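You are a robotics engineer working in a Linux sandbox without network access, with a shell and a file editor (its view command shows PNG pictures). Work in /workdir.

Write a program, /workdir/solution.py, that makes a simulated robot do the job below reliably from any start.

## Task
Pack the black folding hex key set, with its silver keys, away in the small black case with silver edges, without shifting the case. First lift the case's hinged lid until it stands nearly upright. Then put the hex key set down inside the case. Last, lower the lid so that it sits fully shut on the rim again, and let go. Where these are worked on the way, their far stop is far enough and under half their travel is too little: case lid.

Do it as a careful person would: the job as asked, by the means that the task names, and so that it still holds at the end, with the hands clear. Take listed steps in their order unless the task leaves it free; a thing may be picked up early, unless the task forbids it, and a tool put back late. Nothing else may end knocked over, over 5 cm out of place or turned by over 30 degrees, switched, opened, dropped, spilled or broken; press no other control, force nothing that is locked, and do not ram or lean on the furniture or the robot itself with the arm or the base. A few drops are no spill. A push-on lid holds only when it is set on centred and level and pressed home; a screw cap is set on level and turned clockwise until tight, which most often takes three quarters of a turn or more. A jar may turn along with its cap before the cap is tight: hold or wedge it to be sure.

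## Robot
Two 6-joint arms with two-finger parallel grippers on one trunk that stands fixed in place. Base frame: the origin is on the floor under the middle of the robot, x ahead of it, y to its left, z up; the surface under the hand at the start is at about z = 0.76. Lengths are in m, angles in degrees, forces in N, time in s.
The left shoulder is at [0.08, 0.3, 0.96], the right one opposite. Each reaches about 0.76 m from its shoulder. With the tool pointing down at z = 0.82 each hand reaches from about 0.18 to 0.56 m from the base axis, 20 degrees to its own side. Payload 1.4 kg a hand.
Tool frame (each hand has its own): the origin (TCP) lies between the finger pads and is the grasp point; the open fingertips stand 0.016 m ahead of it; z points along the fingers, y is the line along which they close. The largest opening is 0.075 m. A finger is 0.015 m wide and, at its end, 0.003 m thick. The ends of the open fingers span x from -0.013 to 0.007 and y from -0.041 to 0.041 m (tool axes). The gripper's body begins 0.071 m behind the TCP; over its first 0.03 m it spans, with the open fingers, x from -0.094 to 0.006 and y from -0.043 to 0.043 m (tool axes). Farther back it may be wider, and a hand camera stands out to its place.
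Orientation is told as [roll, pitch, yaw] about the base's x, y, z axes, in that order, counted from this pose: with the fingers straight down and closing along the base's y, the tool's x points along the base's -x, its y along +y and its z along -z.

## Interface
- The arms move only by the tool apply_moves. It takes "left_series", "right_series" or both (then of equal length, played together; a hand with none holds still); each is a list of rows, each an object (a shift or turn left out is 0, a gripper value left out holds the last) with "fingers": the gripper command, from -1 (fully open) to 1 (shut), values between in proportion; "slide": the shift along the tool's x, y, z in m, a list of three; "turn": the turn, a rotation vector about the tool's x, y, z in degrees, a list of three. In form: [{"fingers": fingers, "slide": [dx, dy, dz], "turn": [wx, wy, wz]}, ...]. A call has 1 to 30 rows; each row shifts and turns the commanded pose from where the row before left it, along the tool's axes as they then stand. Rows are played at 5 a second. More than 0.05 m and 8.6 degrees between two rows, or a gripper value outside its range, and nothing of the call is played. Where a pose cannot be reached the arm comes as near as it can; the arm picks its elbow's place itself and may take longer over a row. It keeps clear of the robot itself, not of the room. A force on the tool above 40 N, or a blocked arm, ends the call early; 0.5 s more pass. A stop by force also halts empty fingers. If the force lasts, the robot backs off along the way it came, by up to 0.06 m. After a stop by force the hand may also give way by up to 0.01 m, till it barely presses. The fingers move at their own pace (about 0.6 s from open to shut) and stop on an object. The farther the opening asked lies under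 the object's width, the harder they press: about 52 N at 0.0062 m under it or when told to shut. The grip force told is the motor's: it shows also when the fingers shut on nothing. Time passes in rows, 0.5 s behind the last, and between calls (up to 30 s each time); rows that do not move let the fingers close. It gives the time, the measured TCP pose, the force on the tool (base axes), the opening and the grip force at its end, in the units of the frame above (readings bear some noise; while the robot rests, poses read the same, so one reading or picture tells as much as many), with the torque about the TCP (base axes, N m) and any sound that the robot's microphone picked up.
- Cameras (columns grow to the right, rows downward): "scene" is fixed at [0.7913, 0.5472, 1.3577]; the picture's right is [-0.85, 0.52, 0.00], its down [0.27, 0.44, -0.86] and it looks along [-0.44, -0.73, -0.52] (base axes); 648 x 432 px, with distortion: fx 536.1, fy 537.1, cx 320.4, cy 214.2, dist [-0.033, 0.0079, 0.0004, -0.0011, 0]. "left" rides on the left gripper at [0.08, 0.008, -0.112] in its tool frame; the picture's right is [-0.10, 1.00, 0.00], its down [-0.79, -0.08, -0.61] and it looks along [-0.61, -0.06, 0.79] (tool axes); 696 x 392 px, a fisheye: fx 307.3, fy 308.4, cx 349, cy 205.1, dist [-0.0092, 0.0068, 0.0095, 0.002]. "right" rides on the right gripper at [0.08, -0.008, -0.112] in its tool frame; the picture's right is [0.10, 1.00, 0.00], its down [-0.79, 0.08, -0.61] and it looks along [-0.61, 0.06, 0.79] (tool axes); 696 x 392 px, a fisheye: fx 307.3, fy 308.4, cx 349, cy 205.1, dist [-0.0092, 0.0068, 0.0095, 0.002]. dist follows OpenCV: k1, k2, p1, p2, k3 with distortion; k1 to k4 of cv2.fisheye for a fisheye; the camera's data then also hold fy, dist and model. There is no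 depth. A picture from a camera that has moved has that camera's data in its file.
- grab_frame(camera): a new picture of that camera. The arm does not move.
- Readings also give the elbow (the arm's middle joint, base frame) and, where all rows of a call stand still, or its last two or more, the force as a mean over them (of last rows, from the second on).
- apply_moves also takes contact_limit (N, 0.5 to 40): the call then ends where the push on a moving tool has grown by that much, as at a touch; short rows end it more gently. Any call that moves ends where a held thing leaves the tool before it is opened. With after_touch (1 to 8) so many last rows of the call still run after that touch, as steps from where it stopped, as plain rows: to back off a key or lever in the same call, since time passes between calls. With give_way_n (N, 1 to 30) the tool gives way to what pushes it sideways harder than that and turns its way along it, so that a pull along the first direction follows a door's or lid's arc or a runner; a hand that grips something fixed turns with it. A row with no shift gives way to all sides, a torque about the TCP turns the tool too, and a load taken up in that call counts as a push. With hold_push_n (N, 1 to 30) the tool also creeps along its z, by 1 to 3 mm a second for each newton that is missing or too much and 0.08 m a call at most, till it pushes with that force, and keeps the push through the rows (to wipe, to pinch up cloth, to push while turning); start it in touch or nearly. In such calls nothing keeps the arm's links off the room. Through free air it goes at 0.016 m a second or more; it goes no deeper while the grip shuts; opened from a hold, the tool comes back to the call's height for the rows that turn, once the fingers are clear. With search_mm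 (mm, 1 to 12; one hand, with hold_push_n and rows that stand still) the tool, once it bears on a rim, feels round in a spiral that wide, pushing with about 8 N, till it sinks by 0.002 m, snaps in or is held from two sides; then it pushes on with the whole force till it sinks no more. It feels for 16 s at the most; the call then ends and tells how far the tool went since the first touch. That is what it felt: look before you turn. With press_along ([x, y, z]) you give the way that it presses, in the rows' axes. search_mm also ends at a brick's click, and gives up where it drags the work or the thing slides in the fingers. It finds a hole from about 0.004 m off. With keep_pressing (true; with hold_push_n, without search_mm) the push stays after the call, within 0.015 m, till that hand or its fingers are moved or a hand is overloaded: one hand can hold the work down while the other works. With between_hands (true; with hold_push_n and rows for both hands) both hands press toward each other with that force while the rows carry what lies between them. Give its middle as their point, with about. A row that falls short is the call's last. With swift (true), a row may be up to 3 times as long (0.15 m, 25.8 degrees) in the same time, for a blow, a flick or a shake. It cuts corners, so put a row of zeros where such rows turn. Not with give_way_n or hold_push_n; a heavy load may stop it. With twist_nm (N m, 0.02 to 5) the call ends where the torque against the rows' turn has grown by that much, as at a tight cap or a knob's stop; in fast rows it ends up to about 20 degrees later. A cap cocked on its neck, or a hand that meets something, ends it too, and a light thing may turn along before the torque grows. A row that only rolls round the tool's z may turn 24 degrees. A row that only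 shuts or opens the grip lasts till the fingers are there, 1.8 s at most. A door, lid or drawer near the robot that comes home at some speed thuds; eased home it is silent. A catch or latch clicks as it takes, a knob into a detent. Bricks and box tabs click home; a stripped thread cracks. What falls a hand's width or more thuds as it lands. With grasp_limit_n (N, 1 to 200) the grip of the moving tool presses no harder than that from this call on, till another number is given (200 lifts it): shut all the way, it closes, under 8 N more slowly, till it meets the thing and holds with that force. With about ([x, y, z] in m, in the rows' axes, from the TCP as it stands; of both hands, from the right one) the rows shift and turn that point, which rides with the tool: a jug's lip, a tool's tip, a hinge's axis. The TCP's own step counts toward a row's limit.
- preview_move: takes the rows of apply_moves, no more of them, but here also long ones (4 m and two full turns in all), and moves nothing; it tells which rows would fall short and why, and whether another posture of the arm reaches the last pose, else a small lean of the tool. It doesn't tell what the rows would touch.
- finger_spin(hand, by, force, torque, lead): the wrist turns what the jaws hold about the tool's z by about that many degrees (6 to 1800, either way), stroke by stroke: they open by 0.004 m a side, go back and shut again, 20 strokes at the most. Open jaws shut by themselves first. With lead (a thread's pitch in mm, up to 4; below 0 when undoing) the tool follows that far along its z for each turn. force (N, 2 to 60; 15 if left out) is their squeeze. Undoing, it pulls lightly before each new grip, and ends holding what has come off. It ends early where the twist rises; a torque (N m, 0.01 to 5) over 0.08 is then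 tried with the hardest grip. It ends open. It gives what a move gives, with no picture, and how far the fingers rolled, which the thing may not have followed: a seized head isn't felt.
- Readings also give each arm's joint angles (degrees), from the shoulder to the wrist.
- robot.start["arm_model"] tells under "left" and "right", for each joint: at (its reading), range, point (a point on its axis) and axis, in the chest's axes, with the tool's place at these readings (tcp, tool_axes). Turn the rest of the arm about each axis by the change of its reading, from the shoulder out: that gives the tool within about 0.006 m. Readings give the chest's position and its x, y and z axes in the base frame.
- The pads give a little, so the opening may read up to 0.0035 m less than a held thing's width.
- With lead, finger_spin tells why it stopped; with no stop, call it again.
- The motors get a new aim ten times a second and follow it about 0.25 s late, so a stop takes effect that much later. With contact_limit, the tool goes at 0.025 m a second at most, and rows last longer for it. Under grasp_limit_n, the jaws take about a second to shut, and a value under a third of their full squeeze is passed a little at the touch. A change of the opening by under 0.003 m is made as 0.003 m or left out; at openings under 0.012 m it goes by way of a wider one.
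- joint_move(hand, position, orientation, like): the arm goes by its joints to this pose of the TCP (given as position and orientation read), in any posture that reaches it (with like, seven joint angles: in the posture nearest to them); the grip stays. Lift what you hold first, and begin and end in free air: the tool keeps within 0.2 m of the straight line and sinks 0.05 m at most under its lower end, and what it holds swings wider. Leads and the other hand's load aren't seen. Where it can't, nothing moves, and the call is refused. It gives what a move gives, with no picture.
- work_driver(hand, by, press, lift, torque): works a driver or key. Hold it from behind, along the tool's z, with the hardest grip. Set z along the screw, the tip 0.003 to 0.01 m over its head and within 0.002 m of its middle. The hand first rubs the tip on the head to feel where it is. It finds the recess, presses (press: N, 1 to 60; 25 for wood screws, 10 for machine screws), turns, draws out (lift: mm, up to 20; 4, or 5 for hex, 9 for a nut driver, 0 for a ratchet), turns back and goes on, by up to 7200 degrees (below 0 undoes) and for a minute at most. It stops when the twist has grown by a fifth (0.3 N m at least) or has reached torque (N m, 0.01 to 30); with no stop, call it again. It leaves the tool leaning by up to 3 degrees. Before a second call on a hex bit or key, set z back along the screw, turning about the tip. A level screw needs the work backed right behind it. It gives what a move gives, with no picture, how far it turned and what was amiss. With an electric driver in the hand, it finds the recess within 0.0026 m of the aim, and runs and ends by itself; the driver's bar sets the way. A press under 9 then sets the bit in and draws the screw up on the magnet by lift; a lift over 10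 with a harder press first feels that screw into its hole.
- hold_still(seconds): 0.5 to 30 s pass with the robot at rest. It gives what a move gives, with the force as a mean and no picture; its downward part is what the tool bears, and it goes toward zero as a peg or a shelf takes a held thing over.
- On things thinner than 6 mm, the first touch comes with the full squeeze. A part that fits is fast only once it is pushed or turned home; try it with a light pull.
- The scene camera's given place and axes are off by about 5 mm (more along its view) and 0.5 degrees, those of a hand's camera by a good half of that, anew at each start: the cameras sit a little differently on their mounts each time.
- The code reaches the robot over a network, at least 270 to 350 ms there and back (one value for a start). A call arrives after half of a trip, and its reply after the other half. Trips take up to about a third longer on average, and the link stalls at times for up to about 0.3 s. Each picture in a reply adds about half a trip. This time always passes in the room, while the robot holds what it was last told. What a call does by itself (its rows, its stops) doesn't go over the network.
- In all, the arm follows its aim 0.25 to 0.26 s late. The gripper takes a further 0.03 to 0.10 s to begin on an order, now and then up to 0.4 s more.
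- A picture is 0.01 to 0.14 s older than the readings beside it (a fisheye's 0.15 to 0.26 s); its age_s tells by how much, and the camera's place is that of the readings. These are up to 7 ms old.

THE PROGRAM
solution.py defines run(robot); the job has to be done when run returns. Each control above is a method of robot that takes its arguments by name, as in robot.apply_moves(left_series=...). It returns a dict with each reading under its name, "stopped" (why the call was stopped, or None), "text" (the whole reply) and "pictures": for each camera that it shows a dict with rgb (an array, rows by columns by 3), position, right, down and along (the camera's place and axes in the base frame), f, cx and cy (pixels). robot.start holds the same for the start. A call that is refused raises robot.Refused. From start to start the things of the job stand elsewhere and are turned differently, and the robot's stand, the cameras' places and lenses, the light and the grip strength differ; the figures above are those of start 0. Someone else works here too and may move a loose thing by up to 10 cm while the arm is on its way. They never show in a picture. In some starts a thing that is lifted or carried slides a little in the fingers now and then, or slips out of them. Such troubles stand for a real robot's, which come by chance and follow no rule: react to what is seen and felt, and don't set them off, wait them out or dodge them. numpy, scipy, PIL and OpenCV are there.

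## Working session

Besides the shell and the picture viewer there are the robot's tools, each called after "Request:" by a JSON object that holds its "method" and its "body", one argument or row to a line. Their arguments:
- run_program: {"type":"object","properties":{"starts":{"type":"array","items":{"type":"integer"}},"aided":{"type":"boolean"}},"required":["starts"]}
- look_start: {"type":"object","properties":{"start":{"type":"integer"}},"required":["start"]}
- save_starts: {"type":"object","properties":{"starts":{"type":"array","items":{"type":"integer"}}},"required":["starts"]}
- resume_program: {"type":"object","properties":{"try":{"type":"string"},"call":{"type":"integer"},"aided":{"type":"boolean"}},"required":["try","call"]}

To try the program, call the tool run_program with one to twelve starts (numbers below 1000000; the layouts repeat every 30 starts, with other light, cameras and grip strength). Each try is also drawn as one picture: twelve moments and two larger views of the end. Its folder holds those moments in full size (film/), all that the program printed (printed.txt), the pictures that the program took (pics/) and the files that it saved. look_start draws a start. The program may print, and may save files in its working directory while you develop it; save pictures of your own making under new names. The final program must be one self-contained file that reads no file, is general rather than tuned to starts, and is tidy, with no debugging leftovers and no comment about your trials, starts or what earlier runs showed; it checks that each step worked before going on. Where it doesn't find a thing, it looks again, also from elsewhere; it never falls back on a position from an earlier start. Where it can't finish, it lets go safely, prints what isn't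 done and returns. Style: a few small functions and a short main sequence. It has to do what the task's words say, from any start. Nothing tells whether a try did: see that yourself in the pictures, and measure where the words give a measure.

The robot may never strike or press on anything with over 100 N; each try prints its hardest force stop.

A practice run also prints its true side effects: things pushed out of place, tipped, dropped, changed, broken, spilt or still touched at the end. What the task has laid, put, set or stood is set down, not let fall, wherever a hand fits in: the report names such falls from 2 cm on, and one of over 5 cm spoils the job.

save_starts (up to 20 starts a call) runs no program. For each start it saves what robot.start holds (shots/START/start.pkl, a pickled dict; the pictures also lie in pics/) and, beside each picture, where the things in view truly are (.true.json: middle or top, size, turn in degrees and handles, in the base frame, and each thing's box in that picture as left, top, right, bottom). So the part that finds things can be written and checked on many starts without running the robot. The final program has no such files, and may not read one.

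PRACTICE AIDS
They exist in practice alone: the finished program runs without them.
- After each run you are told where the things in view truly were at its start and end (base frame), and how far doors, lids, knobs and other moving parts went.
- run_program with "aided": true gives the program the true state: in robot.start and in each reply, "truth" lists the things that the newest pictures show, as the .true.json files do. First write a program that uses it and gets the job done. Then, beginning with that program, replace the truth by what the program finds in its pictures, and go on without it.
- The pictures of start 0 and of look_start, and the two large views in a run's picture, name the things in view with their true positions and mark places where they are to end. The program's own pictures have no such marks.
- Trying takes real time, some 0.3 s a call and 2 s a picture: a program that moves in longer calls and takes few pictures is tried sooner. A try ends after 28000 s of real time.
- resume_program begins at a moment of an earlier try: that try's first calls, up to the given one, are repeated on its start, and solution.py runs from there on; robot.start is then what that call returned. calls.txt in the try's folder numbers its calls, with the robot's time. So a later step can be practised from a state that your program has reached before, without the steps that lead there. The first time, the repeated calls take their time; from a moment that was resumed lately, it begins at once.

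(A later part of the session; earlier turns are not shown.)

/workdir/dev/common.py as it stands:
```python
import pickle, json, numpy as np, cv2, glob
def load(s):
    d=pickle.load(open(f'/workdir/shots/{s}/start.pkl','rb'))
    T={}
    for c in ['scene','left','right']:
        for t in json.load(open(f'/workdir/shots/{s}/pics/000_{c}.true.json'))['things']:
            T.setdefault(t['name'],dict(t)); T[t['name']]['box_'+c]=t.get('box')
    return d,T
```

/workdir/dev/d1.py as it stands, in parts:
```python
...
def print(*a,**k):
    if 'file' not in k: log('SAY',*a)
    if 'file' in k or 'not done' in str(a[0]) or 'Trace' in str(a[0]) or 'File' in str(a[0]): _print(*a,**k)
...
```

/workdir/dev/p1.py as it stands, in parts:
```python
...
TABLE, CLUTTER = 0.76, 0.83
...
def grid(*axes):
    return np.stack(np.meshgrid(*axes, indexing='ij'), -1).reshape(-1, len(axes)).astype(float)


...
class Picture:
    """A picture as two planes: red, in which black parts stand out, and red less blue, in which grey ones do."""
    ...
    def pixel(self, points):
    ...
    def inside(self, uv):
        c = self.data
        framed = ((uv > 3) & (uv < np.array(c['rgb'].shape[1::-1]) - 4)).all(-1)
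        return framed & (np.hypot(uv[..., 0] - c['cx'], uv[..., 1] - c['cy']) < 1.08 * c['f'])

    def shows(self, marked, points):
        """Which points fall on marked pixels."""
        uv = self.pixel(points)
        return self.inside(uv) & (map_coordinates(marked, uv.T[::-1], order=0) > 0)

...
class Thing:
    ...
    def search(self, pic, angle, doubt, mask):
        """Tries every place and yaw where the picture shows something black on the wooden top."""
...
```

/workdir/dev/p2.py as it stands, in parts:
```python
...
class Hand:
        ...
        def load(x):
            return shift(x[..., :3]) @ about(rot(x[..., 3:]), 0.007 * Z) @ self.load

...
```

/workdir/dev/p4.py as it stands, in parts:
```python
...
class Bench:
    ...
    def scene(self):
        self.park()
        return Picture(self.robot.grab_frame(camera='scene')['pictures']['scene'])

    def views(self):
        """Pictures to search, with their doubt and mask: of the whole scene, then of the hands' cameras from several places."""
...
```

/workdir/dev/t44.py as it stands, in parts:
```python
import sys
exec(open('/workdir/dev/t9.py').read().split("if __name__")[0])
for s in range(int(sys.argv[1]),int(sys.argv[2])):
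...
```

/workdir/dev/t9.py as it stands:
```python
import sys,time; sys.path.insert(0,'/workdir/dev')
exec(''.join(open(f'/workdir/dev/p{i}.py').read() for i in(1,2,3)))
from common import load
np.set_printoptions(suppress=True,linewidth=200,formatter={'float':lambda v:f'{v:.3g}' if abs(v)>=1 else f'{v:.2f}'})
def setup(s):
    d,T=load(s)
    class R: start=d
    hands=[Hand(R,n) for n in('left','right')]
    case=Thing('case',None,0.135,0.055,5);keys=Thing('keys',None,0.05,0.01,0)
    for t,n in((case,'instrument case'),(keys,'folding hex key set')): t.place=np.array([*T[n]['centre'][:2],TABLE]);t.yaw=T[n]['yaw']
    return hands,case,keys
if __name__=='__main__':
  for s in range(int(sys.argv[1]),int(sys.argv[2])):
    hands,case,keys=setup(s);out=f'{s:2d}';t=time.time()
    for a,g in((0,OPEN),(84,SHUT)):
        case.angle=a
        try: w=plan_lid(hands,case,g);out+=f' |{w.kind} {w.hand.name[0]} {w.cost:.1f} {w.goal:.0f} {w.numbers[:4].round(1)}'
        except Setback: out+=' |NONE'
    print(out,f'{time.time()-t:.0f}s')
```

Request:
{"method": "run_program", "body": {
  "starts": [38,55,26,17,23],
  "aided": true
}}

```text
start 38: the program ran to its end; ended at 523 s after 231 calls; force stops 0; side effects: none; picture: runs/025_start38/film.png
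truly, at the start (base frame, m): case lid middle [0.728, 0.059, 0.861], turned to -0.0 degrees (shut 0.0, open 88.0); folding hex key set middle [0.554, -0.016, 0.77], turned 95.0 degrees; instrument case middle [0.728, 0.059, 0.805], turned 93.0 degrees; cycle key middle [0.482, -0.392, 0.82], slid to -0.0 (shut 0.0, open 0.003); close key middle [0.506, -0.368, 0.82], slid to -0.0 (shut 0.0, open 0.003); mode switch middle [0.455, -0.421, 0.823], slid to 0.0 (shut 0.0, open 0.016); open key middle [0.529, -0.345, 0.82], slid to -0.0 (shut 0.0, open 0.003); printed wedge middle [0.312, -0.24, 0.764], turned -135.0 degrees; claw driver middle [0.502, -0.403, 0.788], turned -135.0 degrees; driver power switch middle [0.485, -0.451, 0.823], slid to 0.0 (shut 0.0, open 0.016); steel base plate middle [0.354, -0.527, 0.766], turned -135.0 degrees; wooden test cylinder middle [0.654, -0.449, 0.815], turned -135.0 degrees; thin hex key middle [0.549, -0.005, 0.782], turned to 13.0 degrees (shut 0.0, open 180.0); thick hex key middle [0.555, -0.008, 0.781], turned to 9.0 degrees (shut 0.0, open 180.0); thinnest hex key middle [0.544, -0.002, 0.782], turned to 17.0 degrees (shut 0.0, open 180.0); thickest hex key middle [0.561, -0.011, 0.779], turned to 3.8 degrees (shut 0.0, open 180.0)
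truly, at the end (base frame, m): case lid middle [0.698, 0.155, 0.861], turned to -0.0 degrees (shut 0.0, open 88.0); folding hex key set middle [0.554, -0.016, 0.77], turned 95.0 degrees; instrument case middle [0.698, 0.156, 0.805], turned 86.0 degrees; thinnest hex key middle [0.544, -0.002, 0.782], turned to 17.0 degrees (shut 0.0, open 180.0); thin hex key middle [0.549, -0.005, 0.782], turned to 13.0 degrees (shut 0.0, open 180.0); thick hex key middle [0.555, -0.008, 0.781], turned to 9.0 degrees (shut 0.0, open 180.0); thickest hex key middle [0.561, -0.011, 0.779], turned to 3.8 degrees (shut 0.0, open 180.0); printed wedge middle [0.312, -0.24, 0.764], turned -135.0 degrees; mode switch middle [0.455, -0.421, 0.823], slid to 0.0 (shut 0.0, open 0.016); kitchen scale tare button middle [0.869, 0.001, 0.779], slid to -0.0 (shut 0.0, open 0.002); cycle key middle [0.482, -0.392, 0.82], slid to -0.0 (shut 0.0, open 0.003); close key middle [0.506, -0.368, 0.82], slid to -0.0 (shut 0.0, open 0.003); driver power switch middle [0.485, -0.451, 0.823], slid to 0.0 (shut 0.0, open 0.016); open key middle [0.529, -0.345, 0.82], slid to -0.0 (shut 0.0, open 0.003); claw driver middle [0.502, -0.403, 0.788], turned -135.0 degrees; steel base plate middle [0.354, -0.527, 0.766], turned -135.0 degrees
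truly, parts that move: case lid turns from 0 (shut) to 88 (open) degrees: -0 at the start, -0 to 81.7 on the way, -0 at the end; cycle key slides from 0 (shut) to 3 (open) mm: -0 at the start, -0 to -0 on the way, -0 at the end; close key slides from 0 (shut) to 3 (open) mm: -0 at the start, -0 to -0 on the way, -0 at the end; mode switch slides from 0 (shut) to 16 (open) mm: 0 at the start, 0 to 0 on the way, 0 at the end; open key slides from 0 (shut) to 3 (open) mm: -0 at the start, -0 to -0 on the way, -0 at the end; driver power switch slides from 0 (shut) to 16 (open) mm: 0 at the start, 0 to 0 on the way, 0 at the end; thin hex key turns from 0 (shut) to 180 (open) degrees: 13 at the start, 13 to 13 on the way, 13 at the end; thick hex key turns from 0 (shut) to 180 (open) degrees: 9 at the start, 9 to 9 on the way, 9 at the end

start 55: the program ran to its end; ended at 635 s after 300 calls; force stops 0; side effects: none; picture: runs/025_start55/film.png
truly, at the start (base frame, m): case lid middle [0.65, 0.025, 0.861], turned to -0.0 degrees (shut 0.0, open 88.0); folding hex key set middle [0.503, -0.042, 0.77], turned -147.0 degrees; instrument case middle [0.65, 0.025, 0.805], turned 89.0 degrees; mode switch middle [0.526, -0.351, 0.823], slid to 0.0 (shut 0.0, open 0.016); cycle key middle [0.553, -0.321, 0.82], slid to -0.0 (shut 0.0, open 0.003); printed wedge middle [0.383, -0.169, 0.764], turned -135.0 degrees; driver power switch middle [0.556, -0.38, 0.823], slid to 0.0 (shut 0.0, open 0.016); close key middle [0.576, -0.298, 0.82], slid to -0.0 (shut 0.0, open 0.003); steel base plate middle [0.425, -0.456, 0.766], turned -135.0 degrees; claw driver middle [0.573, -0.332, 0.788], turned -135.0 degrees; open key middle [0.6, -0.274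, 0.82], slid to -0.0 (shut 0.0, open 0.003); thinnest hex key middle [0.495, -0.057, 0.782], turned to 17.0 degrees (shut 0.0, open 180.0); thin hex key middle [0.496, -0.052, 0.782], turned to 13.0 degrees (shut 0.0, open 180.0); thick hex key middle [0.496, -0.045, 0.781], turned to 9.0 degrees (shut 0.0, open 180.0); thickest hex key middle [0.496, -0.038, 0.779], turned to 3.8 degrees (shut 0.0, open 180.0); wooden test cylinder middle [0.725, -0.378, 0.815], turned -135.0 degrees
truly, at the end (base frame, m): case lid middle [0.636, 0.026, 0.861], turned to -0.0 degrees (shut 0.0, open 88.0); folding hex key set middle [0.503, -0.042, 0.77], turned -147.0 degrees; instrument case middle [0.635, 0.026, 0.805], turned 90.0 degrees; thickest hex key middle [0.496, -0.038, 0.779], turned to 3.8 degrees (shut 0.0, open 180.0); thick hex key middle [0.496, -0.045, 0.781], turned to 9.0 degrees (shut 0.0, open 180.0); thin hex key middle [0.496, -0.052, 0.782], turned to 13.0 degrees (shut 0.0, open 180.0); thinnest hex key middle [0.495, -0.057, 0.782], turned to 17.0 degrees (shut 0.0, open 180.0); socket middle [0.735, 0.185, 0.774], turned -135.0 degrees; mode switch middle [0.526, -0.351, 0.823], slid to 0.0 (shut 0.0, open 0.016); printed wedge middle [0.383, -0.169, 0.764], turned -135.0 degrees; cycle key middle [0.553, -0.321, 0.82], slid to -0.0 (shut 0.0, open 0.003); steel base plate middle [0.425, -0.456, 0.766], turned -135.0 degrees; driver power switch middle [0.556, -0.38, 0.823], slid to 0.0 (shut 0.0, open 0.016); close key middle [0.576, -0.298, 0.82], slid to -0.0 (shut 0.0, open 0.003); open key middle [0.6, -0.274, 0.82], slid to -0.0 (shut 0.0, open 0.003); claw driver middle [0.573, -0.332, 0.788], turned -135.0 degrees
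truly, parts that move: case lid turns from 0 (shut) to 88 (open) degrees: -0 at the start, -0 to 82.7 on the way, -0 at the end; mode switch slides from 0 (shut) to 16 (open) mm: 0 at the start, 0 to 0 on the way, 0 at the end; cycle key slides from 0 (shut) to 3 (open) mm: -0 at the start, -0 to -0 on the way, -0 at the end; driver power switch slides from 0 (shut) to 16 (open) mm: 0 at the start, 0 to 0 on the way, 0 at the end; close key slides from 0 (shut) to 3 (open) mm: -0 at the start, -0 to -0 on the way, -0 at the end; open key slides from 0 (shut) to 3 (open) mm: -0 at the start, -0 to -0 on the way, -0 at the end; thinnest hex key turns from 0 (shut) to 180 (open) degrees: 17 at the start, 17 to 17 on the way, 17 at the end; thin hex key turns from 0 (shut) to 180 (open) degrees: 13 at the start, 13 to 13 on the way, 13 at the end

start 26: the program ran to its end; ended at 665 s after 306 calls; force stops 0; side effects: none; picture: runs/025_start26/film.png
truly, at the start (base frame, m): case lid middle [0.512, -0.1, 0.861], turned to -0.0 degrees (shut 0.0, open 88.0); folding hex key set middle [0.364, -0.172, 0.77], turned -138.0 degrees; instrument case middle [0.512, -0.1, 0.805], turned 162.0 degrees; mode switch middle [0.455, -0.351, 0.823], slid to 0.0 (shut 0.0, open 0.016); cycle key middle [0.482, -0.321, 0.82], slid to -0.0 (shut 0.0, open 0.003); close key middle [0.506, -0.298, 0.82], slid to -0.0 (shut 0.0, open 0.003); driver power switch middle [0.485, -0.38, 0.823], slid to 0.0 (shut 0.0, open 0.016); claw driver middle [0.502, -0.332, 0.788], turned -135.0 degrees; open key middle [0.529, -0.274, 0.82], slid to -0.0 (shut 0.0, open 0.003); thinnest hex key middle [0.359, -0.188, 0.782], turned to 17.0 degrees (shut 0.0,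 open 180.0); thin hex key middle [0.359, -0.183, 0.782], turned to 13.0 degrees (shut 0.0, open 180.0); thick hex key middle [0.358, -0.176, 0.781], turned to 9.0 degrees (shut 0.0, open 180.0); thickest hex key middle [0.356, -0.169, 0.779], turned to 3.8 degrees (shut 0.0, open 180.0); printed wedge middle [0.312, -0.169, 0.764], turned -135.0 degrees; steel base plate middle [0.354, -0.456, 0.766], turned -135.0 degrees; wooden test cylinder middle [0.654, -0.378, 0.815], turned -135.0 degrees
truly, at the end (base frame, m): case lid middle [0.418, -0.082, 0.861], turned to -0.0 degrees (shut 0.0, open 88.0); folding hex key set middle [0.364, -0.172, 0.77], turned -138.0 degrees; instrument case middle [0.418, -0.082, 0.805], turned 162.0 degrees; thickest hex key middle [0.356, -0.169, 0.779], turned to 3.8 degrees (shut 0.0, open 180.0); thick hex key middle [0.358, -0.176, 0.781], turned to 9.0 degrees (shut 0.0, open 180.0); thin hex key middle [0.359, -0.183, 0.782], turned to 13.0 degrees (shut 0.0, open 180.0); thinnest hex key middle [0.359, -0.188, 0.782], turned to 17.0 degrees (shut 0.0, open 180.0); printed wedge middle [0.312, -0.169, 0.764], turned -135.0 degrees; open key middle [0.529, -0.274, 0.82], slid to -0.0 (shut 0.0, open 0.003); close key middle [0.506, -0.298, 0.82], slid to -0.0 (shut 0.0, open 0.003); cycle key middle [0.482, -0.321, 0.82], slid to -0.0 (shut 0.0, open 0.003); mode switch middle [0.455, -0.351, 0.823], slid to 0.0 (shut 0.0, open 0.016); socket middle [0.564, 0.027, 0.774], turned -135.0 degrees; claw driver middle [0.502, -0.332, 0.788], turned -135.0 degrees; driver power switch middle [0.485, -0.38, 0.823], slid to 0.0 (shut 0.0, open 0.016); steel base plate middle [0.354, -0.456, 0.766], turned -135.0 degrees
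truly, parts that move: case lid turns from 0 (shut) to 88 (open) degrees: -0 at the start, -0 to 87.7 on the way, -0 at the end; mode switch slides from 0 (shut) to 16 (open) mm: 0 at the start, 0 to 0 on the way, 0 at the end; cycle key slides from 0 (shut) to 3 (open) mm: -0 at the start, -0 to -0 on the way, -0 at the end; close key slides from 0 (shut) to 3 (open) mm: -0 at the start, -0 to -0 on the way, -0 at the end; driver power switch slides from 0 (shut) to 16 (open) mm: 0 at the start, 0 to 0 on the way, 0 at the end; open key slides from 0 (shut) to 3 (open) mm: -0 at the start, -0 to -0 on the way, -0 at the end; thinnest hex key turns from 0 (shut) to 180 (open) degrees: 17 at the start, 17 to 17 on the way, 17 at the end; thin hex key turns from 0 (shut) to 180 (open) degrees: 13 at the start, 13 to 13 on the way, 13 at the end

start 17: the program ran to its end; ended at 775 s after 363 calls; force stops 0; side effects: none; picture: runs/025_start17/film.png
truly, at the start (base frame, m): case lid middle [0.706, 0.033, 0.861], turned to -0.0 degrees (shut 0.0, open 88.0); folding hex key set middle [0.602, 0.121, 0.77], turned -87.0 degrees; instrument case middle [0.706, 0.033, 0.805], turned -102.0 degrees; mode switch middle [0.491, -0.386, 0.823], slid to 0.0 (shut 0.0, open 0.016); cycle key middle [0.518, -0.356, 0.82], slid to -0.0 (shut 0.0, open 0.003); close key middle [0.541, -0.333, 0.82], slid to -0.0 (shut 0.0, open 0.003); printed wedge middle [0.347, -0.204, 0.764], turned -135.0 degrees; open key middle [0.564, -0.31, 0.82], slid to -0.0 (shut 0.0, open 0.003); driver power switch middle [0.52, -0.416, 0.823], slid to 0.0 (shut 0.0, open 0.016); claw driver middle [0.537, -0.368, 0.788], turned -135.0 degrees; steel base plate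 middle [0.39, -0.491, 0.766], turned -135.0 degrees; thickest hex key middle [0.595, 0.117, 0.779], turned to 3.8 degrees (shut 0.0, open 180.0); thick hex key middle [0.601, 0.113, 0.781], turned to 9.0 degrees (shut 0.0, open 180.0); thin hex key middle [0.607, 0.11, 0.782], turned to 13.0 degrees (shut 0.0, open 180.0); thinnest hex key middle [0.611, 0.107, 0.782], turned to 17.0 degrees (shut 0.0, open 180.0); wooden test cylinder middle [0.689, -0.414, 0.815], turned -135.0 degrees
truly, at the end (base frame, m): case lid middle [0.706, 0.037, 0.861], turned to -0.0 degrees (shut 0.0, open 88.0); folding hex key set middle [0.602, 0.121, 0.77], turned -87.0 degrees; instrument case middle [0.706, 0.036, 0.805], turned -104.0 degrees; thinnest hex key middle [0.611, 0.107, 0.782], turned to 17.0 degrees (shut 0.0, open 180.0); thin hex key middle [0.607, 0.11, 0.782], turned to 13.0 degrees (shut 0.0, open 180.0); thick hex key middle [0.601, 0.113, 0.781], turned to 9.0 degrees (shut 0.0, open 180.0); thickest hex key middle [0.595, 0.117, 0.779], turned to 3.8 degrees (shut 0.0, open 180.0); socket middle [0.822, 0.214, 0.774], turned -135.0 degrees; kitchen scale tare button middle [0.904, 0.036, 0.779], slid to -0.0 (shut 0.0, open 0.002); printed wedge middle [0.347, -0.204, 0.764], turned -135.0 degrees; mode switch middle [0.491, -0.386, 0.823], slid to 0.0 (shut 0.0, open 0.016); cycle key middle [0.518, -0.356, 0.82], slid to -0.0 (shut 0.0, open 0.003); close key middle [0.541, -0.333, 0.82], slid to -0.0 (shut 0.0, open 0.003); driver power switch middle [0.52, -0.416, 0.823], slid to 0.0 (shut 0.0, open 0.016); motor plug middle [0.885, -0.121, 0.768], turned -135.0 degrees; open key middle [0.564, -0.31, 0.82], slid to -0.0 (shut 0.0, open 0.003)
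truly, parts that move: case lid turns from 0 (shut) to 88 (open) degrees: -0 at the start, -0 to 88 on the way, -0 at the end; mode switch slides from 0 (shut) to 16 (open) mm: 0 at the start, 0 to 0 on the way, 0 at the end; cycle key slides from 0 (shut) to 3 (open) mm: -0 at the start, -0 to -0 on the way, -0 at the end; close key slides from 0 (shut) to 3 (open) mm: -0 at the start, -0 to -0 on the way, -0 at the end; open key slides from 0 (shut) to 3 (open) mm: -0 at the start, -0 to -0 on the way, -0 at the end; driver power switch slides from 0 (shut) to 16 (open) mm: 0 at the start, 0 to 0 on the way, 0 at the end; thickest hex key turns from 0 (shut) to 180 (open) degrees: 3.8 at the start, 3.8 to 3.8 on the way, 3.8 at the end; thick hex key turns from 0 (shut) to 180 (open) degrees: 9 at the start, 9 to 9 on the way, 9 at the end

start 23: the program ran to its end; ended at 829 s after 359 calls; force stops 0; side effects: none; picture: runs/025_start23/film.png
truly, at the start (base frame, m): case lid middle [0.73, 0.079, 0.861], turned to -0.0 degrees (shut 0.0, open 88.0); folding hex key set middle [0.653, 0.165, 0.77], turned 42.0 degrees; instrument case middle [0.73, 0.079, 0.805], turned 60.0 degrees; mode switch middle [0.455, -0.351, 0.823], slid to 0.0 (shut 0.0, open 0.016); cycle key middle [0.482, -0.321, 0.82], slid to -0.0 (shut 0.0, open 0.003); close key middle [0.506, -0.298, 0.82], slid to -0.0 (shut 0.0, open 0.003); driver power switch middle [0.485, -0.38, 0.823], slid to 0.0 (shut 0.0, open 0.016); claw driver middle [0.502, -0.332, 0.788], turned -135.0 degrees; open key middle [0.529, -0.274, 0.82], slid to -0.0 (shut 0.0, open 0.003); steel base plate middle [0.354, -0.456, 0.766], turned -135.0 degrees; printed wedge middle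 [0.312, -0.169, 0.764], turned -135.0 degrees; wooden test cylinder middle [0.654, -0.378, 0.815], turned -135.0 degrees; thinnest hex key middle [0.658, 0.181, 0.782], turned to 17.0 degrees (shut 0.0, open 180.0); thin hex key middle [0.658, 0.176, 0.782], turned to 13.0 degrees (shut 0.0, open 180.0); thick hex key middle [0.659, 0.169, 0.781], turned to 9.0 degrees (shut 0.0, open 180.0); thickest hex key middle [0.66, 0.162, 0.779], turned to 3.8 degrees (shut 0.0, open 180.0)
truly, at the end (base frame, m): case lid middle [0.705, 0.081, 0.861], turned to -0.0 degrees (shut 0.0, open 88.0); folding hex key set middle [0.653, 0.165, 0.77], turned 42.0 degrees; instrument case middle [0.705, 0.081, 0.805], turned 49.0 degrees; thickest hex key middle [0.66, 0.162, 0.779], turned to 3.8 degrees (shut 0.0, open 180.0); thick hex key middle [0.659, 0.169, 0.781], turned to 9.0 degrees (shut 0.0, open 180.0); thin hex key middle [0.658, 0.176, 0.782], turned to 13.0 degrees (shut 0.0, open 180.0); thinnest hex key middle [0.658, 0.181, 0.782], turned to 17.0 degrees (shut 0.0, open 180.0); kitchen scale tare button middle [0.869, 0.071, 0.779], slid to -0.0 (shut 0.0, open 0.002); socket middle [0.804, 0.267, 0.774], turned -135.0 degrees; mode switch middle [0.455, -0.351, 0.823], slid to 0.0 (shut 0.0, open 0.016); cycle key middle [0.482, -0.321, 0.82], slid to -0.0 (shut 0.0, open 0.003); motor plug middle [0.849, -0.086, 0.768], turned -135.0 degrees; driver power switch middle [0.485, -0.38, 0.823], slid to 0.0 (shut 0.0, open 0.016); close key middle [0.506, -0.298, 0.82], slid to -0.0 (shut 0.0, open 0.003); open key middle [0.529, -0.274, 0.82], slid to -0.0 (shut 0.0, open 0.003); steel base plate middle [0.354, -0.456, 0.766], turned -135.0 degrees
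truly, parts that move: case lid turns from 0 (shut) to 88 (open) degrees: -0 at the start, -0 to 88 on the way, -0 at the end; mode switch slides from 0 (shut) to 16 (open) mm: 0 at the start, 0 to 0 on the way, 0 at the end; cycle key slides from 0 (shut) to 3 (open) mm: -0 at the start, -0 to -0 on the way, -0 at the end; close key slides from 0 (shut) to 3 (open) mm: -0 at the start, -0 to -0 on the way, -0 at the end; driver power switch slides from 0 (shut) to 16 (open) mm: 0 at the start, 0 to 0 on the way, 0 at the end; open key slides from 0 (shut) to 3 (open) mm: -0 at the start, -0 to -0 on the way, -0 at the end; thinnest hex key turns from 0 (shut) to 180 (open) degrees: 17 at the start, 17 to 17 on the way, 17 at the end; thin hex key turns from 0 (shut) to 180 (open) degrees: 13 at the start, 13 to 13 on the way, 13 at the end
```

```bash
cd /workdir; python3 dev/sl.py runs/025_* | cut -c1-150
```

```text
== runs/025_start17
 3 pinch l p60 s-0.0 g47 -0->42 d[-1.  1.] y0 z0 
 32 lift l p5 s-0.0 g86 42->87 d[0. 0.] y0 z0 
 62 pinch l p74 s-0.1 g38 87->21 d[0. 0.] y-1 z0 [the arm fell short]
 91 push r p30 s0.3 g-3 21->21 d[0. 0.] y0 z0 
 95 push l p47 s0.1 g-3 21->-0 d[0. 0.] y0 z0 
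 123 pinch l p60 s0.0 g47 -0->44 d[-1. -1.] y0 z1 
 153 lift l p4 s-0.0 g86 44->88 d[0. 0.] y0 z0 
 181 pinch l p74 s-0.1 g38 88->32 d[-1. -0.] y-1 z0 
 210 push r p32 s0.1 g-3 32->-0 d[0. 0.] y0 z0 
 243 pinch l p60 s0.0 g47 -0->44 d[0. 0.] y0 z0 
 275 lift l p8 s-0.0 g86 44->88 d[0. 0.] y0 z0 
 303 pinch l p74 s-0.1 g38 88->27 d[-1. -0.] y0 z0 
 333 push l p44 s-0.3 g-3 27->-0 d[1. 0.] y0 z0 
[363] end lid -0 case [-2.9 -0.6 0.0] y-2 hex [-57.3 -121.5 10.0] y17 t0
== runs/025_start23
 3 draw l p-68 s0.1 g86 -0->47 d[-2.  2.] y-2 z0 [the held thing left the tool]
 40 draw l p-75 s0.1 g86 47->45 d[-3.  4.] y0 z6 
 70 lift r p-0 s0.5 g86 45->85 d[1. 5.] y-4 z0 
 99 push l p37 s-0.0 g-3 85->-0 d[-0.  1.] y0 z0 
 139 draw l p-67 s0.2 g86 -0->-0 d[0. 0.] y0 z0 [the fingers missed the tab]
 157 draw l p-68 s0.1 g86 -0->71 d[-3.  6.] y-2 z0 [the held thing left the tool]
 193 lift r p4 s0.5 g86 71->88 d[-1. -0.] y0 z0 
 219 push l p33 s0.0 g-3 88->-0 d[0. 1.] y-1 z0 
 260 draw l p-65 s0.2 g86 -0->74 d[-2.  3.] y-1 z0 [the held thing left the tool]
 291 lift r p6 s-0.3 g86 74->88 d[0. 0.] y-1 z0 
 318 push l p37 s0.0 g-3 88->-0 d[-0.  1.] y0 z0 
[359] end lid -0 case [-10.8 22.7 0.0] y-11 hex [29.3 94.4 10.0] y-7 t0
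== runs/025_start26
 3 draw r p-44 s0.4 g86 -0->77 d[-1.  2.] y0 z0 [the held thing left the tool]
 37 lift l p9 s0.0 g86 77->88 d[0. 0.] y0 z0 
 60 push r p36 s-0.0 g-3 88->-0 d[0. 0.] y0 z0 
 103 draw r p-44 s0.4 g86 -0->73 d[0. 2.] y0 z0 [the held thing left the tool]
 135 lift l p-3 s-0.0 g86 73->87 d[0. 0.] y0 z0 
 157 push r p37 s-0.0 g-3 87->-0 d[0. 0.] y0 z0 
 199 draw r p-44 s0.4 g86 -0->-0 d[95.  6.] y0 z0 [the case was not clearly seen from close]
 211 draw r p-44 s0.4 g86 -0->71 d[0. 2.] y0 z0 [the held thing left the tool]
 245 lift l p15 s0.1 g86 71->86 d[0. 0.] y0 z0 
 267 push r p49 s-0.0 g-3 86->-0 d[0. 0.] y0 z0 
[306] end lid -0 case [95.0 11.9 0.0] y0 hex [23.5 102.3 10.0] y60 t0
== runs/025_start38
 3 draw l p-84 s-0.0 g86 -0->-0 d[0. 0.] y0 z0 [the arm was blocked (hand on something o] [the lid is out of reach] [the lid is out of reach] [the lid
 18 push l p30 s-0.1 g-3 -0->-0 d[0. 1.] y0 z0 
 48 draw l p-84 s-0.0 g86 -0->77 d[3. 8.] y-5 z0 
 89 push l p39 s-0.1 g-3 77->-0 d[0. 1.] y0 z0 
 127 draw l p-81 s-0.0 g86 -0->75 d[95. 13.] y-2 z0 [the held thing left the tool]
 163 draw l p-80 s-0.0 g86 75->82 d[-1.  1.] y0 z3 
 192 push l p43 s0.0 g-3 82->-0 d[1. 1.] y0 z0 
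[231] end lid -0 case [98.4 24.9 0.0] y-7 hex [-181.6 131.7 10.0] y9 t0
== runs/025_start55
 3 draw r p-65 s0.2 g86 -0->77 d[-0.  1.] y0 z0 [the held thing left the tool]
 36 draw l p-80 s0.0 g86 77->82 d[0. 1.] y-1 z0 
 63 push r p44 s-0.0 g-3 82->-0 d[-0.  1.] y0 z0 
 104 draw r p-60 s0.2 g86 -0->75 d[-1.  2.] y0 z0 [the held thing left the tool]
 135 draw l p-80 s-0.0 g86 75->81 d[0. 3.] y0 z2 
 163 push l p49 s0.0 g-3 81->-0 d[1. 1.] y0 z0 
 199 draw r p-60 s0.2 g86 -0->79 d[1. 3.] y1 z0 [the held thing left the tool]
 232 draw r p-80 s-0.0 g86 79->82 d[-1.  1.] y1 z0 
 260 push l p51 s-0.0 g-3 82->-0 d[1. 2.] y0 z0 
[300] end lid -0 case [0.7 15.0 0.0] y1 hex [-68.0 132.0 10.0] y123 t0
```

```bash
cd /workdir; f(){ awk -v a=$2 -v b=$3 '{n=substr($1,2)+0} n>=a&&n<=b' runs/$1/log.txt | sed 's/ hex .*//' | cut -c1-150; }; f 025_start38 3 18; echo; f 025_start23 14 36 | cut -c1-100; echo; f 025_start55 15 33| cut -c1-100
```

```text
[3] search case 0 q0.96 [730.9 61.9 759.9 92.9 0.2 -0.0 -0.0 0.0]
[3] plan draw left 5.3 86.0 [-6.1 -83.6 0.0 -0.0 1.0 0.0]
[3] l grip 0.075 {} -> 0.0751 lid -0 case [0.0 0.0 0.0] y0
[4] l travel [-24.0 54.0 35.0 33.0 10.0 -1.0] [0.1 -0.9 1.4 -0.3 -0.6 0.1]
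[6] l case 12 q0.85 [-6.1 -3.6 -1.0 -0.6 -1.7 1.0 1.2 0.0] a0.0 lid -0 case [0.0 0.0 0.0] y0
[7] l grip 0.034 {} -> 0.0338 lid -0 case [0.0 0.0 0.0] y0
[10] l travel [-26.0 75.0 24.0 -16.0 21.0 -4.0] [0.1 -0.5 0.1 0.0 -0.1 0.3]
[11]   move [0.4 0.6 1.7] 33.8 [-10.5 4.8 2.8] lid -0 case [0.0 0.0 0.0] y0
[13] l case 3 q0.70 [3.2 0.9 -0.4 0.1 -0.3 -0.2 0.1 0.0] a0.0 lid -0 case [0.0 0.0 0.0] y0
[14]   move [-0.0 -0.1 -2.8] 33.8 [2.6 -2.0 1.6] lid -0 case [0.0 0.0 0.0] y0
[16] l case 3 q0.65 [5.5 -3.3 -4.5 -0.1 -1.0 0.2 0.2 0.0] a0.0 lid -0 case [0.0 0.0 0.0] y0
[17] STOP stopped in row 30 (left hand): the arm was blocked (hand on something outside); the commanded pose is now the measured one
[17] SAY opening: stopped in row 30 (left hand): the arm was blocked (hand on something outside); the commanded pose is now the measured one
[17] l grip 0.034 {} -> 0.0338 lid -0 case [0.0 0.0 0.0] y0
[18]   move [-1.3 1.7 -17.3] 33.8 [6.2 -2.9 -2.6] lid -0 case [0.0 0.0 0.0] y0
[18] SAY opening: the lid is out of reach
[18] l grip 0.034 {} -> 0.0338 lid -0 case [0.0 0.0 0.0] y0
[18] SAY opening: the lid is out of reach
[18] l grip 0.034 {} -> 0.0338 lid -0 case [0.0 0.0 0.0] y0
[18] SAY opening: the lid is out of reach
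[18] l grip 0.034 {} -> 0.0338 lid -0 case [0.0 0.0 0.0] y0
[18] SAY opening: the lid is out of reach
[18] l grip 0.034 {} -> 0.0338 lid -0 case [0.0 0.0 0.0] y0
[18] SAY opening: the lid is out of reach
[18] l grip 0.034 {} -> 0.0338 lid -0 case [0.0 0.0 0.0] y0
[18] SAY opening: the lid is out of reach
[18] l grip 0.034 {} -> 0.0338 lid -0 case [0.0 0.0 0.0] y0
[18] SAY opening: the lid is out of reach
[18] l grip 0.034 {} -> 0.0338 lid -0 case [0.0 0.0 0.0] y0
[18] plan push left 0.1 -3.0 [-12.0 30.2 98.4 -0.1 1.0 0.0]

[14] l case 3 q0.74 [1.1 1.9 1.0 -0.0 0.1 0.1 -0.1 0.0] a0.0 lid -0 case [0.0 0.0 0.0] y0
[16]   move [-0.8 -0.9 -2.2] 34.0 [-5.9 2.5 -0.1] lid -0 case [0.0 0.0 0.0] y0
[17]   move [0.5 -0.6 4.2] 34.0 [-11.9 3.5 2.6] lid -0 case [0.0 0.0 0.0] y0
[18] l grip 0 {'force': 4.5} -> 0.0198 lid -0 case [-0.9 -0.5 0.0] y-1
[19]   move [-0.7 0.3 -3.6] 19.8 [10.0 -4.0 -1.7] lid 2 case [-1.0 1.7 0.0] y-2
[20]   move [-1.1 -0.3 -5.2] 19.8 [10.4 -4.0 -2.4] lid 5 case [-1.5 2.6 0.0] y-3
[21]   move [-0.5 -0.8 -6.6] 19.8 [9.7 -3.7 -2.3] lid 6 case [-1.5 2.6 0.0] y-3
[22]   move [-1.0 0.7 -2.2] 19.8 [15.6 -5.6 -3.4] lid 11 case [-1.5 2.6 0.0] y-3
[23]   move [-2.4 0.0 -2.8] 19.8 [6.5 -1.4 -3.5] lid 16 case [-1.5 2.6 0.0] y-3
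[24]   move [-0.7 0.8 -3.3] 19.8 [13.8 -5.8 -2.0] lid 20 case [-1.5 2.6 0.0] y-3
[25]   move [-0.5 -0.5 -3.1] 19.8 [9.7 -4.1 -2.0] lid 25 case [-1.5 2.6 0.0] y-3
[26]   move [0.2 0.3 -2.8] 19.8 [4.1 -1.5 -2.8] lid 29 case [-1.5 2.6 0.0] y-2
[27]   move [-1.5 0.5 -0.8] 19.8 [8.4 -3.9 -2.6] lid 36 case [-2.4 2.1 0.0] y-2
[28]   move [0.6 0.1 -2.0] 19.8 [8.8 -3.0 -2.7] lid 41 case [-2.4 2.1 0.0] y-2
[29] STOP stopped in row 9 (left hand): the held thing left the tool; the commanded pose is now the 
[29] SAY opening: stopped in row 9 (left hand): the held thing left the tool; the commanded pose is 
[30]   move [-0.2 -2.1 -0.1] 0.0 [-1.2 0.5 -2.3] lid 47 case [-2.4 2.1 0.0] y-2
[30] plan draw left 3.0 86.0 [-0.0 -72.5 0.0 0.2 1.0 0.0]
[31] l grip 0.075 {} -> 0.0746 lid 47 case [-2.4 2.1 0.0] y-2
[34] l travel [-31.0 48.0 48.0 24.0 28.0 4.0] [-0.2 -1.0 0.3 0.1 -0.3 -0.3]
[36] l case 12 q0.82 [-5.7 -1.5 -1.8 -0.9 -0.7 0.5 -0.1 -8.7] a61.3 lid 47 case [-2.4 2.1 0.0] y-2
[36] plan lift right 3.0 86.0 [35.8 0.4 5.9 0.2 1.0 -0.0]
[36] r grip 0.075 {} -> 0.0749 lid 47 case [-2.4 2.1 0.0] y-2

[16] r case 3 q0.71 [0.3 -0.1 1.3 0.0 0.1 0.0 0.0 0.0] a0.0 lid -0 case [0.0 0.0 0.0] y0
[18]   move [-1.0 -0.4 -1.6] 34.0 [-5.4 -4.4 1.9] lid -0 case [0.0 0.0 0.0] y0
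[19]   move [1.3 0.1 -0.7] 34.0 [11.0 6.4 -0.5] lid -0 case [0.0 0.0 0.0] y0
[20] r grip 0 {'force': 4.5} -> 0.0201 lid -0 case [0.0 0.0 0.0] y0
[21]   move [-0.3 -1.3 -4.3] 20.1 [8.7 3.6 -1.8] lid 2 case [-0.0 2.0 0.0] y-1
[22]   move [-1.0 -2.5 -3.7] 20.1 [6.6 3.4 -2.3] lid 7 case [-1.0 2.0 0.0] y-1
[23]   move [-0.1 -2.6 -4.1] 20.1 [2.7 0.2 -3.5] lid 10 case [-1.0 2.0 0.0] y-1
[24]   move [-1.2 -1.8 -3.3] 20.1 [7.7 4.0 -1.6] lid 14 case [-1.0 2.0 0.0] y-1
[25]   move [-0.4 -1.5 -2.6] 20.1 [5.2 1.4 -3.3] lid 18 case [-1.0 1.0 0.0] y0
[26]   move [-0.2 -1.1 -0.8] 20.1 [-3.6 -3.4 -2.2] lid 24 case [0.0 0.0 0.0] y0
[27]   move [-0.4 -0.5 -0.4] 19.7 [0.6 -0.8 -1.7] lid 31 case [0.0 -1.0 0.0] y1
[28]   move [0.2 -0.0 0.1] 20.1 [6.7 3.6 -1.6] lid 37 case [0.0 -1.0 0.0] y1
[29]   move [0.4 -0.9 0.8] 20.1 [9.8 4.6 -0.9] lid 43 case [0.0 -1.0 0.0] y1
[30]   move [0.6 -0.4 0.0] 19.7 [6.3 3.9 -2.6] lid 49 case [0.0 -1.0 0.0] y1
[31]   move [-0.1 0.2 1.1] 20.1 [7.1 3.2 -3.8] lid 55 case [0.0 0.0 0.0] y1
[32]   move [0.3 0.5 0.7] 19.7 [9.9 5.8 -2.9] lid 60 case [0.0 0.0 0.0] y0
[33]   move [-0.1 -0.2 -0.2] 19.7 [6.3 4.4 -2.6] lid 66 case [0.0 0.0 0.0] y0
```

```bash
cd /workdir; grep -h "case 12" runs/02[1-5]*/log.txt runs/019*/log.txt | python3 -c "
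import sys,re,numpy as np
E=[]
for l in sys.stdin:
    m=re.search(r'q(\S+) .* a(\S+) lid (\S+)',l)
    if m and float(m[3])>3: E.append((float(m[3]),float(m[2])-float(m[3]),float(m[1])))
E=np.array(E)
for a,b in((3,35),(35,55),(55,78),(78,90)):
    e=E[(E[:,0]>a)&(E[:,0]<=b)];print(a,b,len(e),np.sort(e[:,1]).round())
"; python3 - <<'E'
import cv2,numpy as np
im=cv2.imread('/workdir/runs/025_start23/views.png');cv2.imwrite('/workdir/viz/d.png',im[:640])
E
```

```text
3 35 22 [-22.  -4.  -3.  -2.  -2.  -2.  -1.  -0.  -0.  -0.   0.   0.   0.   0.
   0.   1.   1.   2.   2.   2.   3.   4.]
35 55 55 [-10.  -2.  -2.  -2.  -1.  -1.  -1.  -1.  -1.  -1.  -1.  -1.  -0.  -0.
  -0.  -0.  -0.  -0.  -0.  -0.   0.   0.   0.   0.   0.   0.   0.   0.
   0.   1.   1.   1.   1.   1.   1.   1.   1.   1.   1.   1.   2.   2.
   2.   2.   2.   2.   2.   3.   4.   4.   5.   6.   7.  12.  14.]
55 78 38 [-2. -2. -2. -2. -2. -1. -1. -1. -1. -1. -1. -1. -0. -0. -0. -0.  0.  0.
  0.  0.  0.  0.  0.  1.  1.  1.  1.  2.  2.  2.  2.  2.  3.  3.  3.  4.
  5.  5.]
78 90 71 [-64. -63.  -5.  -4.  -3.  -3.  -3.  -2.  -2.  -2.  -2.  -2.  -2.  -2.
  -2.  -2.  -2.  -2.  -2.  -2.  -2.  -1.  -1.  -1.  -1.  -1.  -1.  -1.
  -1.  -1.  -1.  -1.  -1.  -1.  -1.  -1.  -1.  -1.  -1.  -1.  -1.  -1.
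  -0.  -0.  -0.  -0.  -0.   0.   0.   0.   0.   0.   0.   0.   0.   0.
   0.   0.   1.   1.   1.   1.   1.   1.   2.   2.   2.   2.   3.   4.
   6.]
```

View /workdir/viz/d.png

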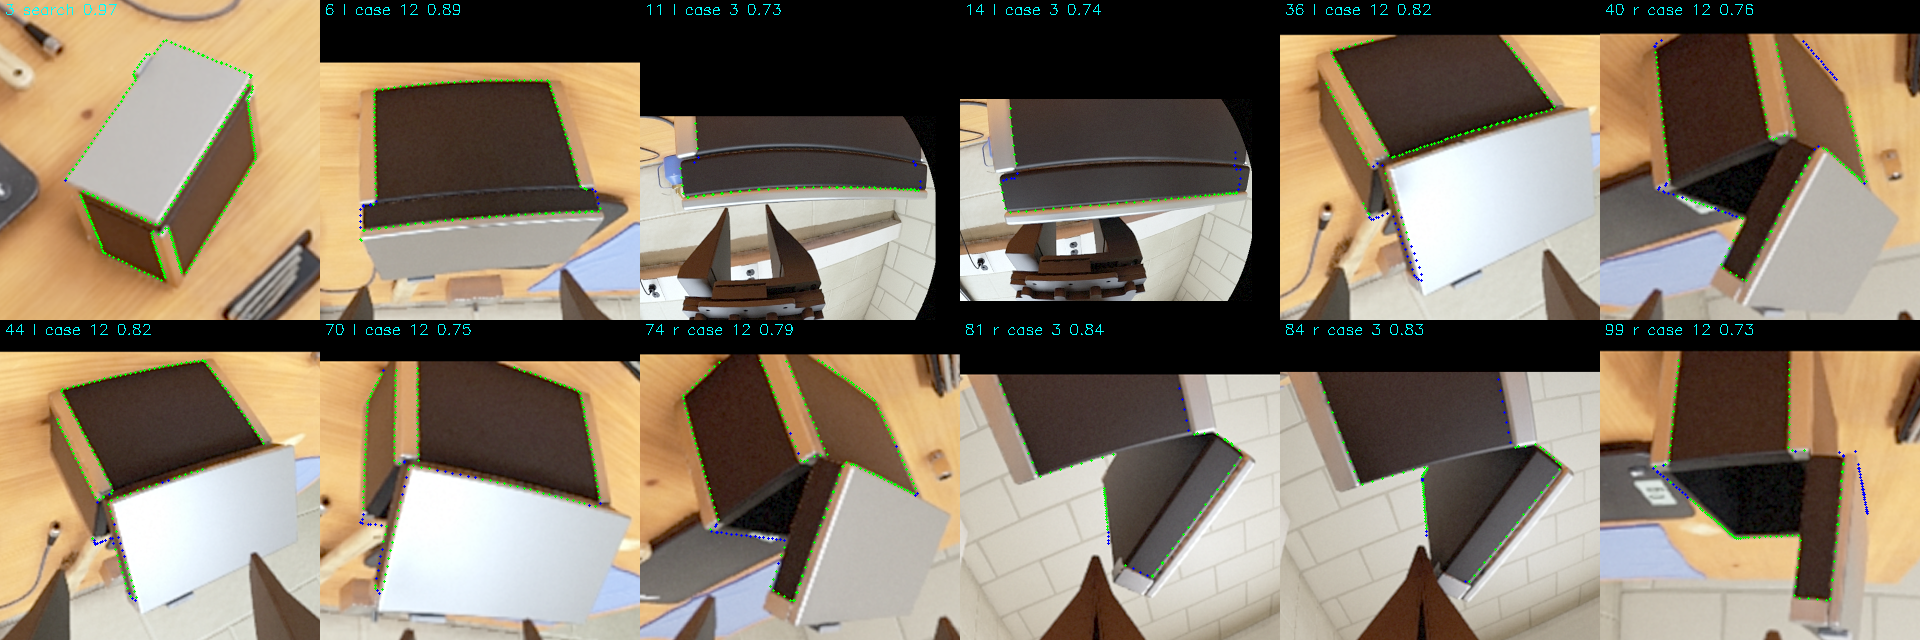

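```bash
cd /workdir; python3 - <<'E'
import pickle,cv2,numpy as np
ims=[]
for s in (11,25,8):
    d=pickle.load(open(f'runs/021_start{s}/inside.pkl','rb'));im=d['data']['rgb'][:,:,::-1]
    ims.append((255*(im/255.)**0.6).astype(np.uint8))
cv2.imwrite('viz/d.png',np.hstack(ims))
E
grep -h -B3 -A2 "STOP.*left the tool" runs/018_start9/log.txt | cut -c1-160;  grep -h "case 12" runs/02[1-5]*/log.txt runs/019*/log.txt | awk '{for(i=1;i<=NF;i++){if($i~/^a[-0-9]/)a=substr($i,2); if($i=="lid")t=$(i+1)}; if((a-t)^2>400)print}' | cut -c1-140
```

```text
[112] SAY putting the hex key set in: the case was not where it had been
[113] r load q0.66 [] [0.1 0.1 -0.0 -0.2 -0.1 0.0]  lid 87 case [-2.0 4.6 0.0] y-2 hex [-269.7 247.2 285.0] y-64 t35
[113] placing [5.2 -34.1 6.3 -11.1 1.8] low 24 mid [-11.1 1.8 58.9]
[114] STOP stopped (right hand): the held thing left the tool; the commanded pose is now the measured one
[114] SAY putting the hex key set in: stopped (right hand): the held thing left the tool; the commanded pose is now the measured one
[115] r travel [0.0 -50.0 116.0 40.0 0.0 0.0] [-0.3 0.0 -0.4 0.2 0.4 -0.2]
[181] l case 12 q0.82 [0.9 3.0 0.4 0.0 0.8 -0.0 -0.0 -15.7] a24.3 lid 88 case [-2.0 -0.4 0.0] y-1 hex [-60.4 -120.7 10.0] y16 t0
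[303] l case 12 q0.86 [0.9 2.7 1.2 -0.2 0.7 0.0 -0.0 -0.1] a24.9 lid 88 case [-2.9 -0.6 0.0] y-2 hex [-57.3 -121.5 10.0] y17 t0
[333] l case 12 q0.70 [-5.6 -2.3 2.4 0.1 0.6 0.1 0.1 5.3] a5.3 lid 27 case [-3.9 -0.8 0.0] y-2 hex [-56.3 -121.2 10.0] y17 t0
```

View /workdir/viz/d.png

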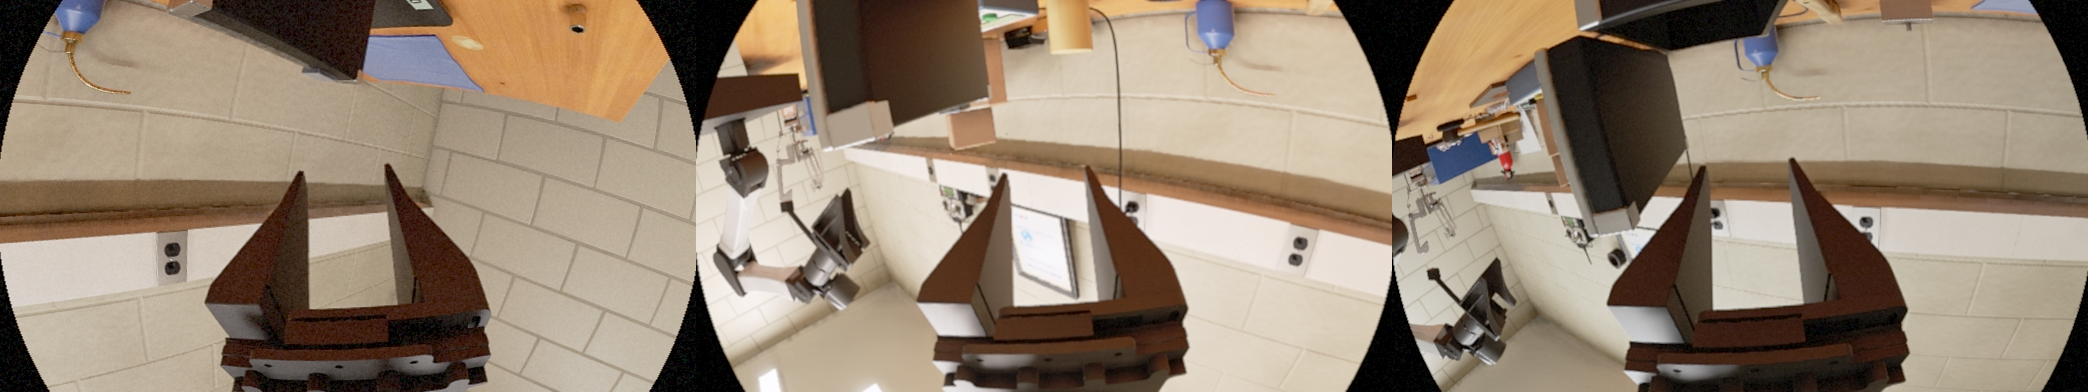

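```bash
cd /workdir/dev; cat > t45.py <<'E'
import sys
exec(open('/workdir/dev/t9.py').read().split("if __name__")[0])
ims=[]
for s in range(0,30):
    d,T=load(s);pic=Picture(d['pictures']['scene'])
    cells = grid(np.arange(200) * 0.004, np.arange(200) * 0.004 - 0.4, [TABLE])
    red, warm = pic.planes
    plain = cv2.erode(red, np.ones((2, 2))) > 0.72 * cv2.medianBlur(red.astype(np.uint8), 21)
    usual = np.quantile(warm, 0.97)
    bare=pic.shows(pic.wood * plain * (warm > 0.5 * usual), cells).reshape(200,200)
    space=0.004*distance_transform_edt(bare)
    core=cells[space.ravel()>0.035][:,:2]
    eq=ConvexHull(core).equations
    ins=0.035-(cells[:,:2]@eq[:,:2].T+eq[:,2]).max(-1)
    uv=pic.pixel(cells).astype(np.float32).reshape(200,200,2)
    im=cv2.remap(d['pictures']['scene']['rgb'][:,:,::-1].copy(),uv[...,0],uv[...,1],cv2.INTER_LINEAR)
    im[(np.abs(ins)<0.003).reshape(200,200)]=(255,0,0);im[(space>0)&(space<0.005)]=(0,255,0)
    for n in('instrument case','folding hex key set'):
        c=T[n]['centre'];cv2.circle(im,(int((c[1]+0.4)/0.004),int(c[0]/0.004)),3,(255,0,255),-1)
    im=im[::-1,::-1].copy();cv2.putText(im,str(s),(4,14),0,0.5,(255,255,0),1);ims.append(im)
cv2.imwrite('../viz/d.png',np.vstack([np.hstack(ims[i:i+6]) for i in range(0,30,6)]))
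E
OMP_NUM_THREADS=1 python3 t45.py
```

```text
(no output)
```

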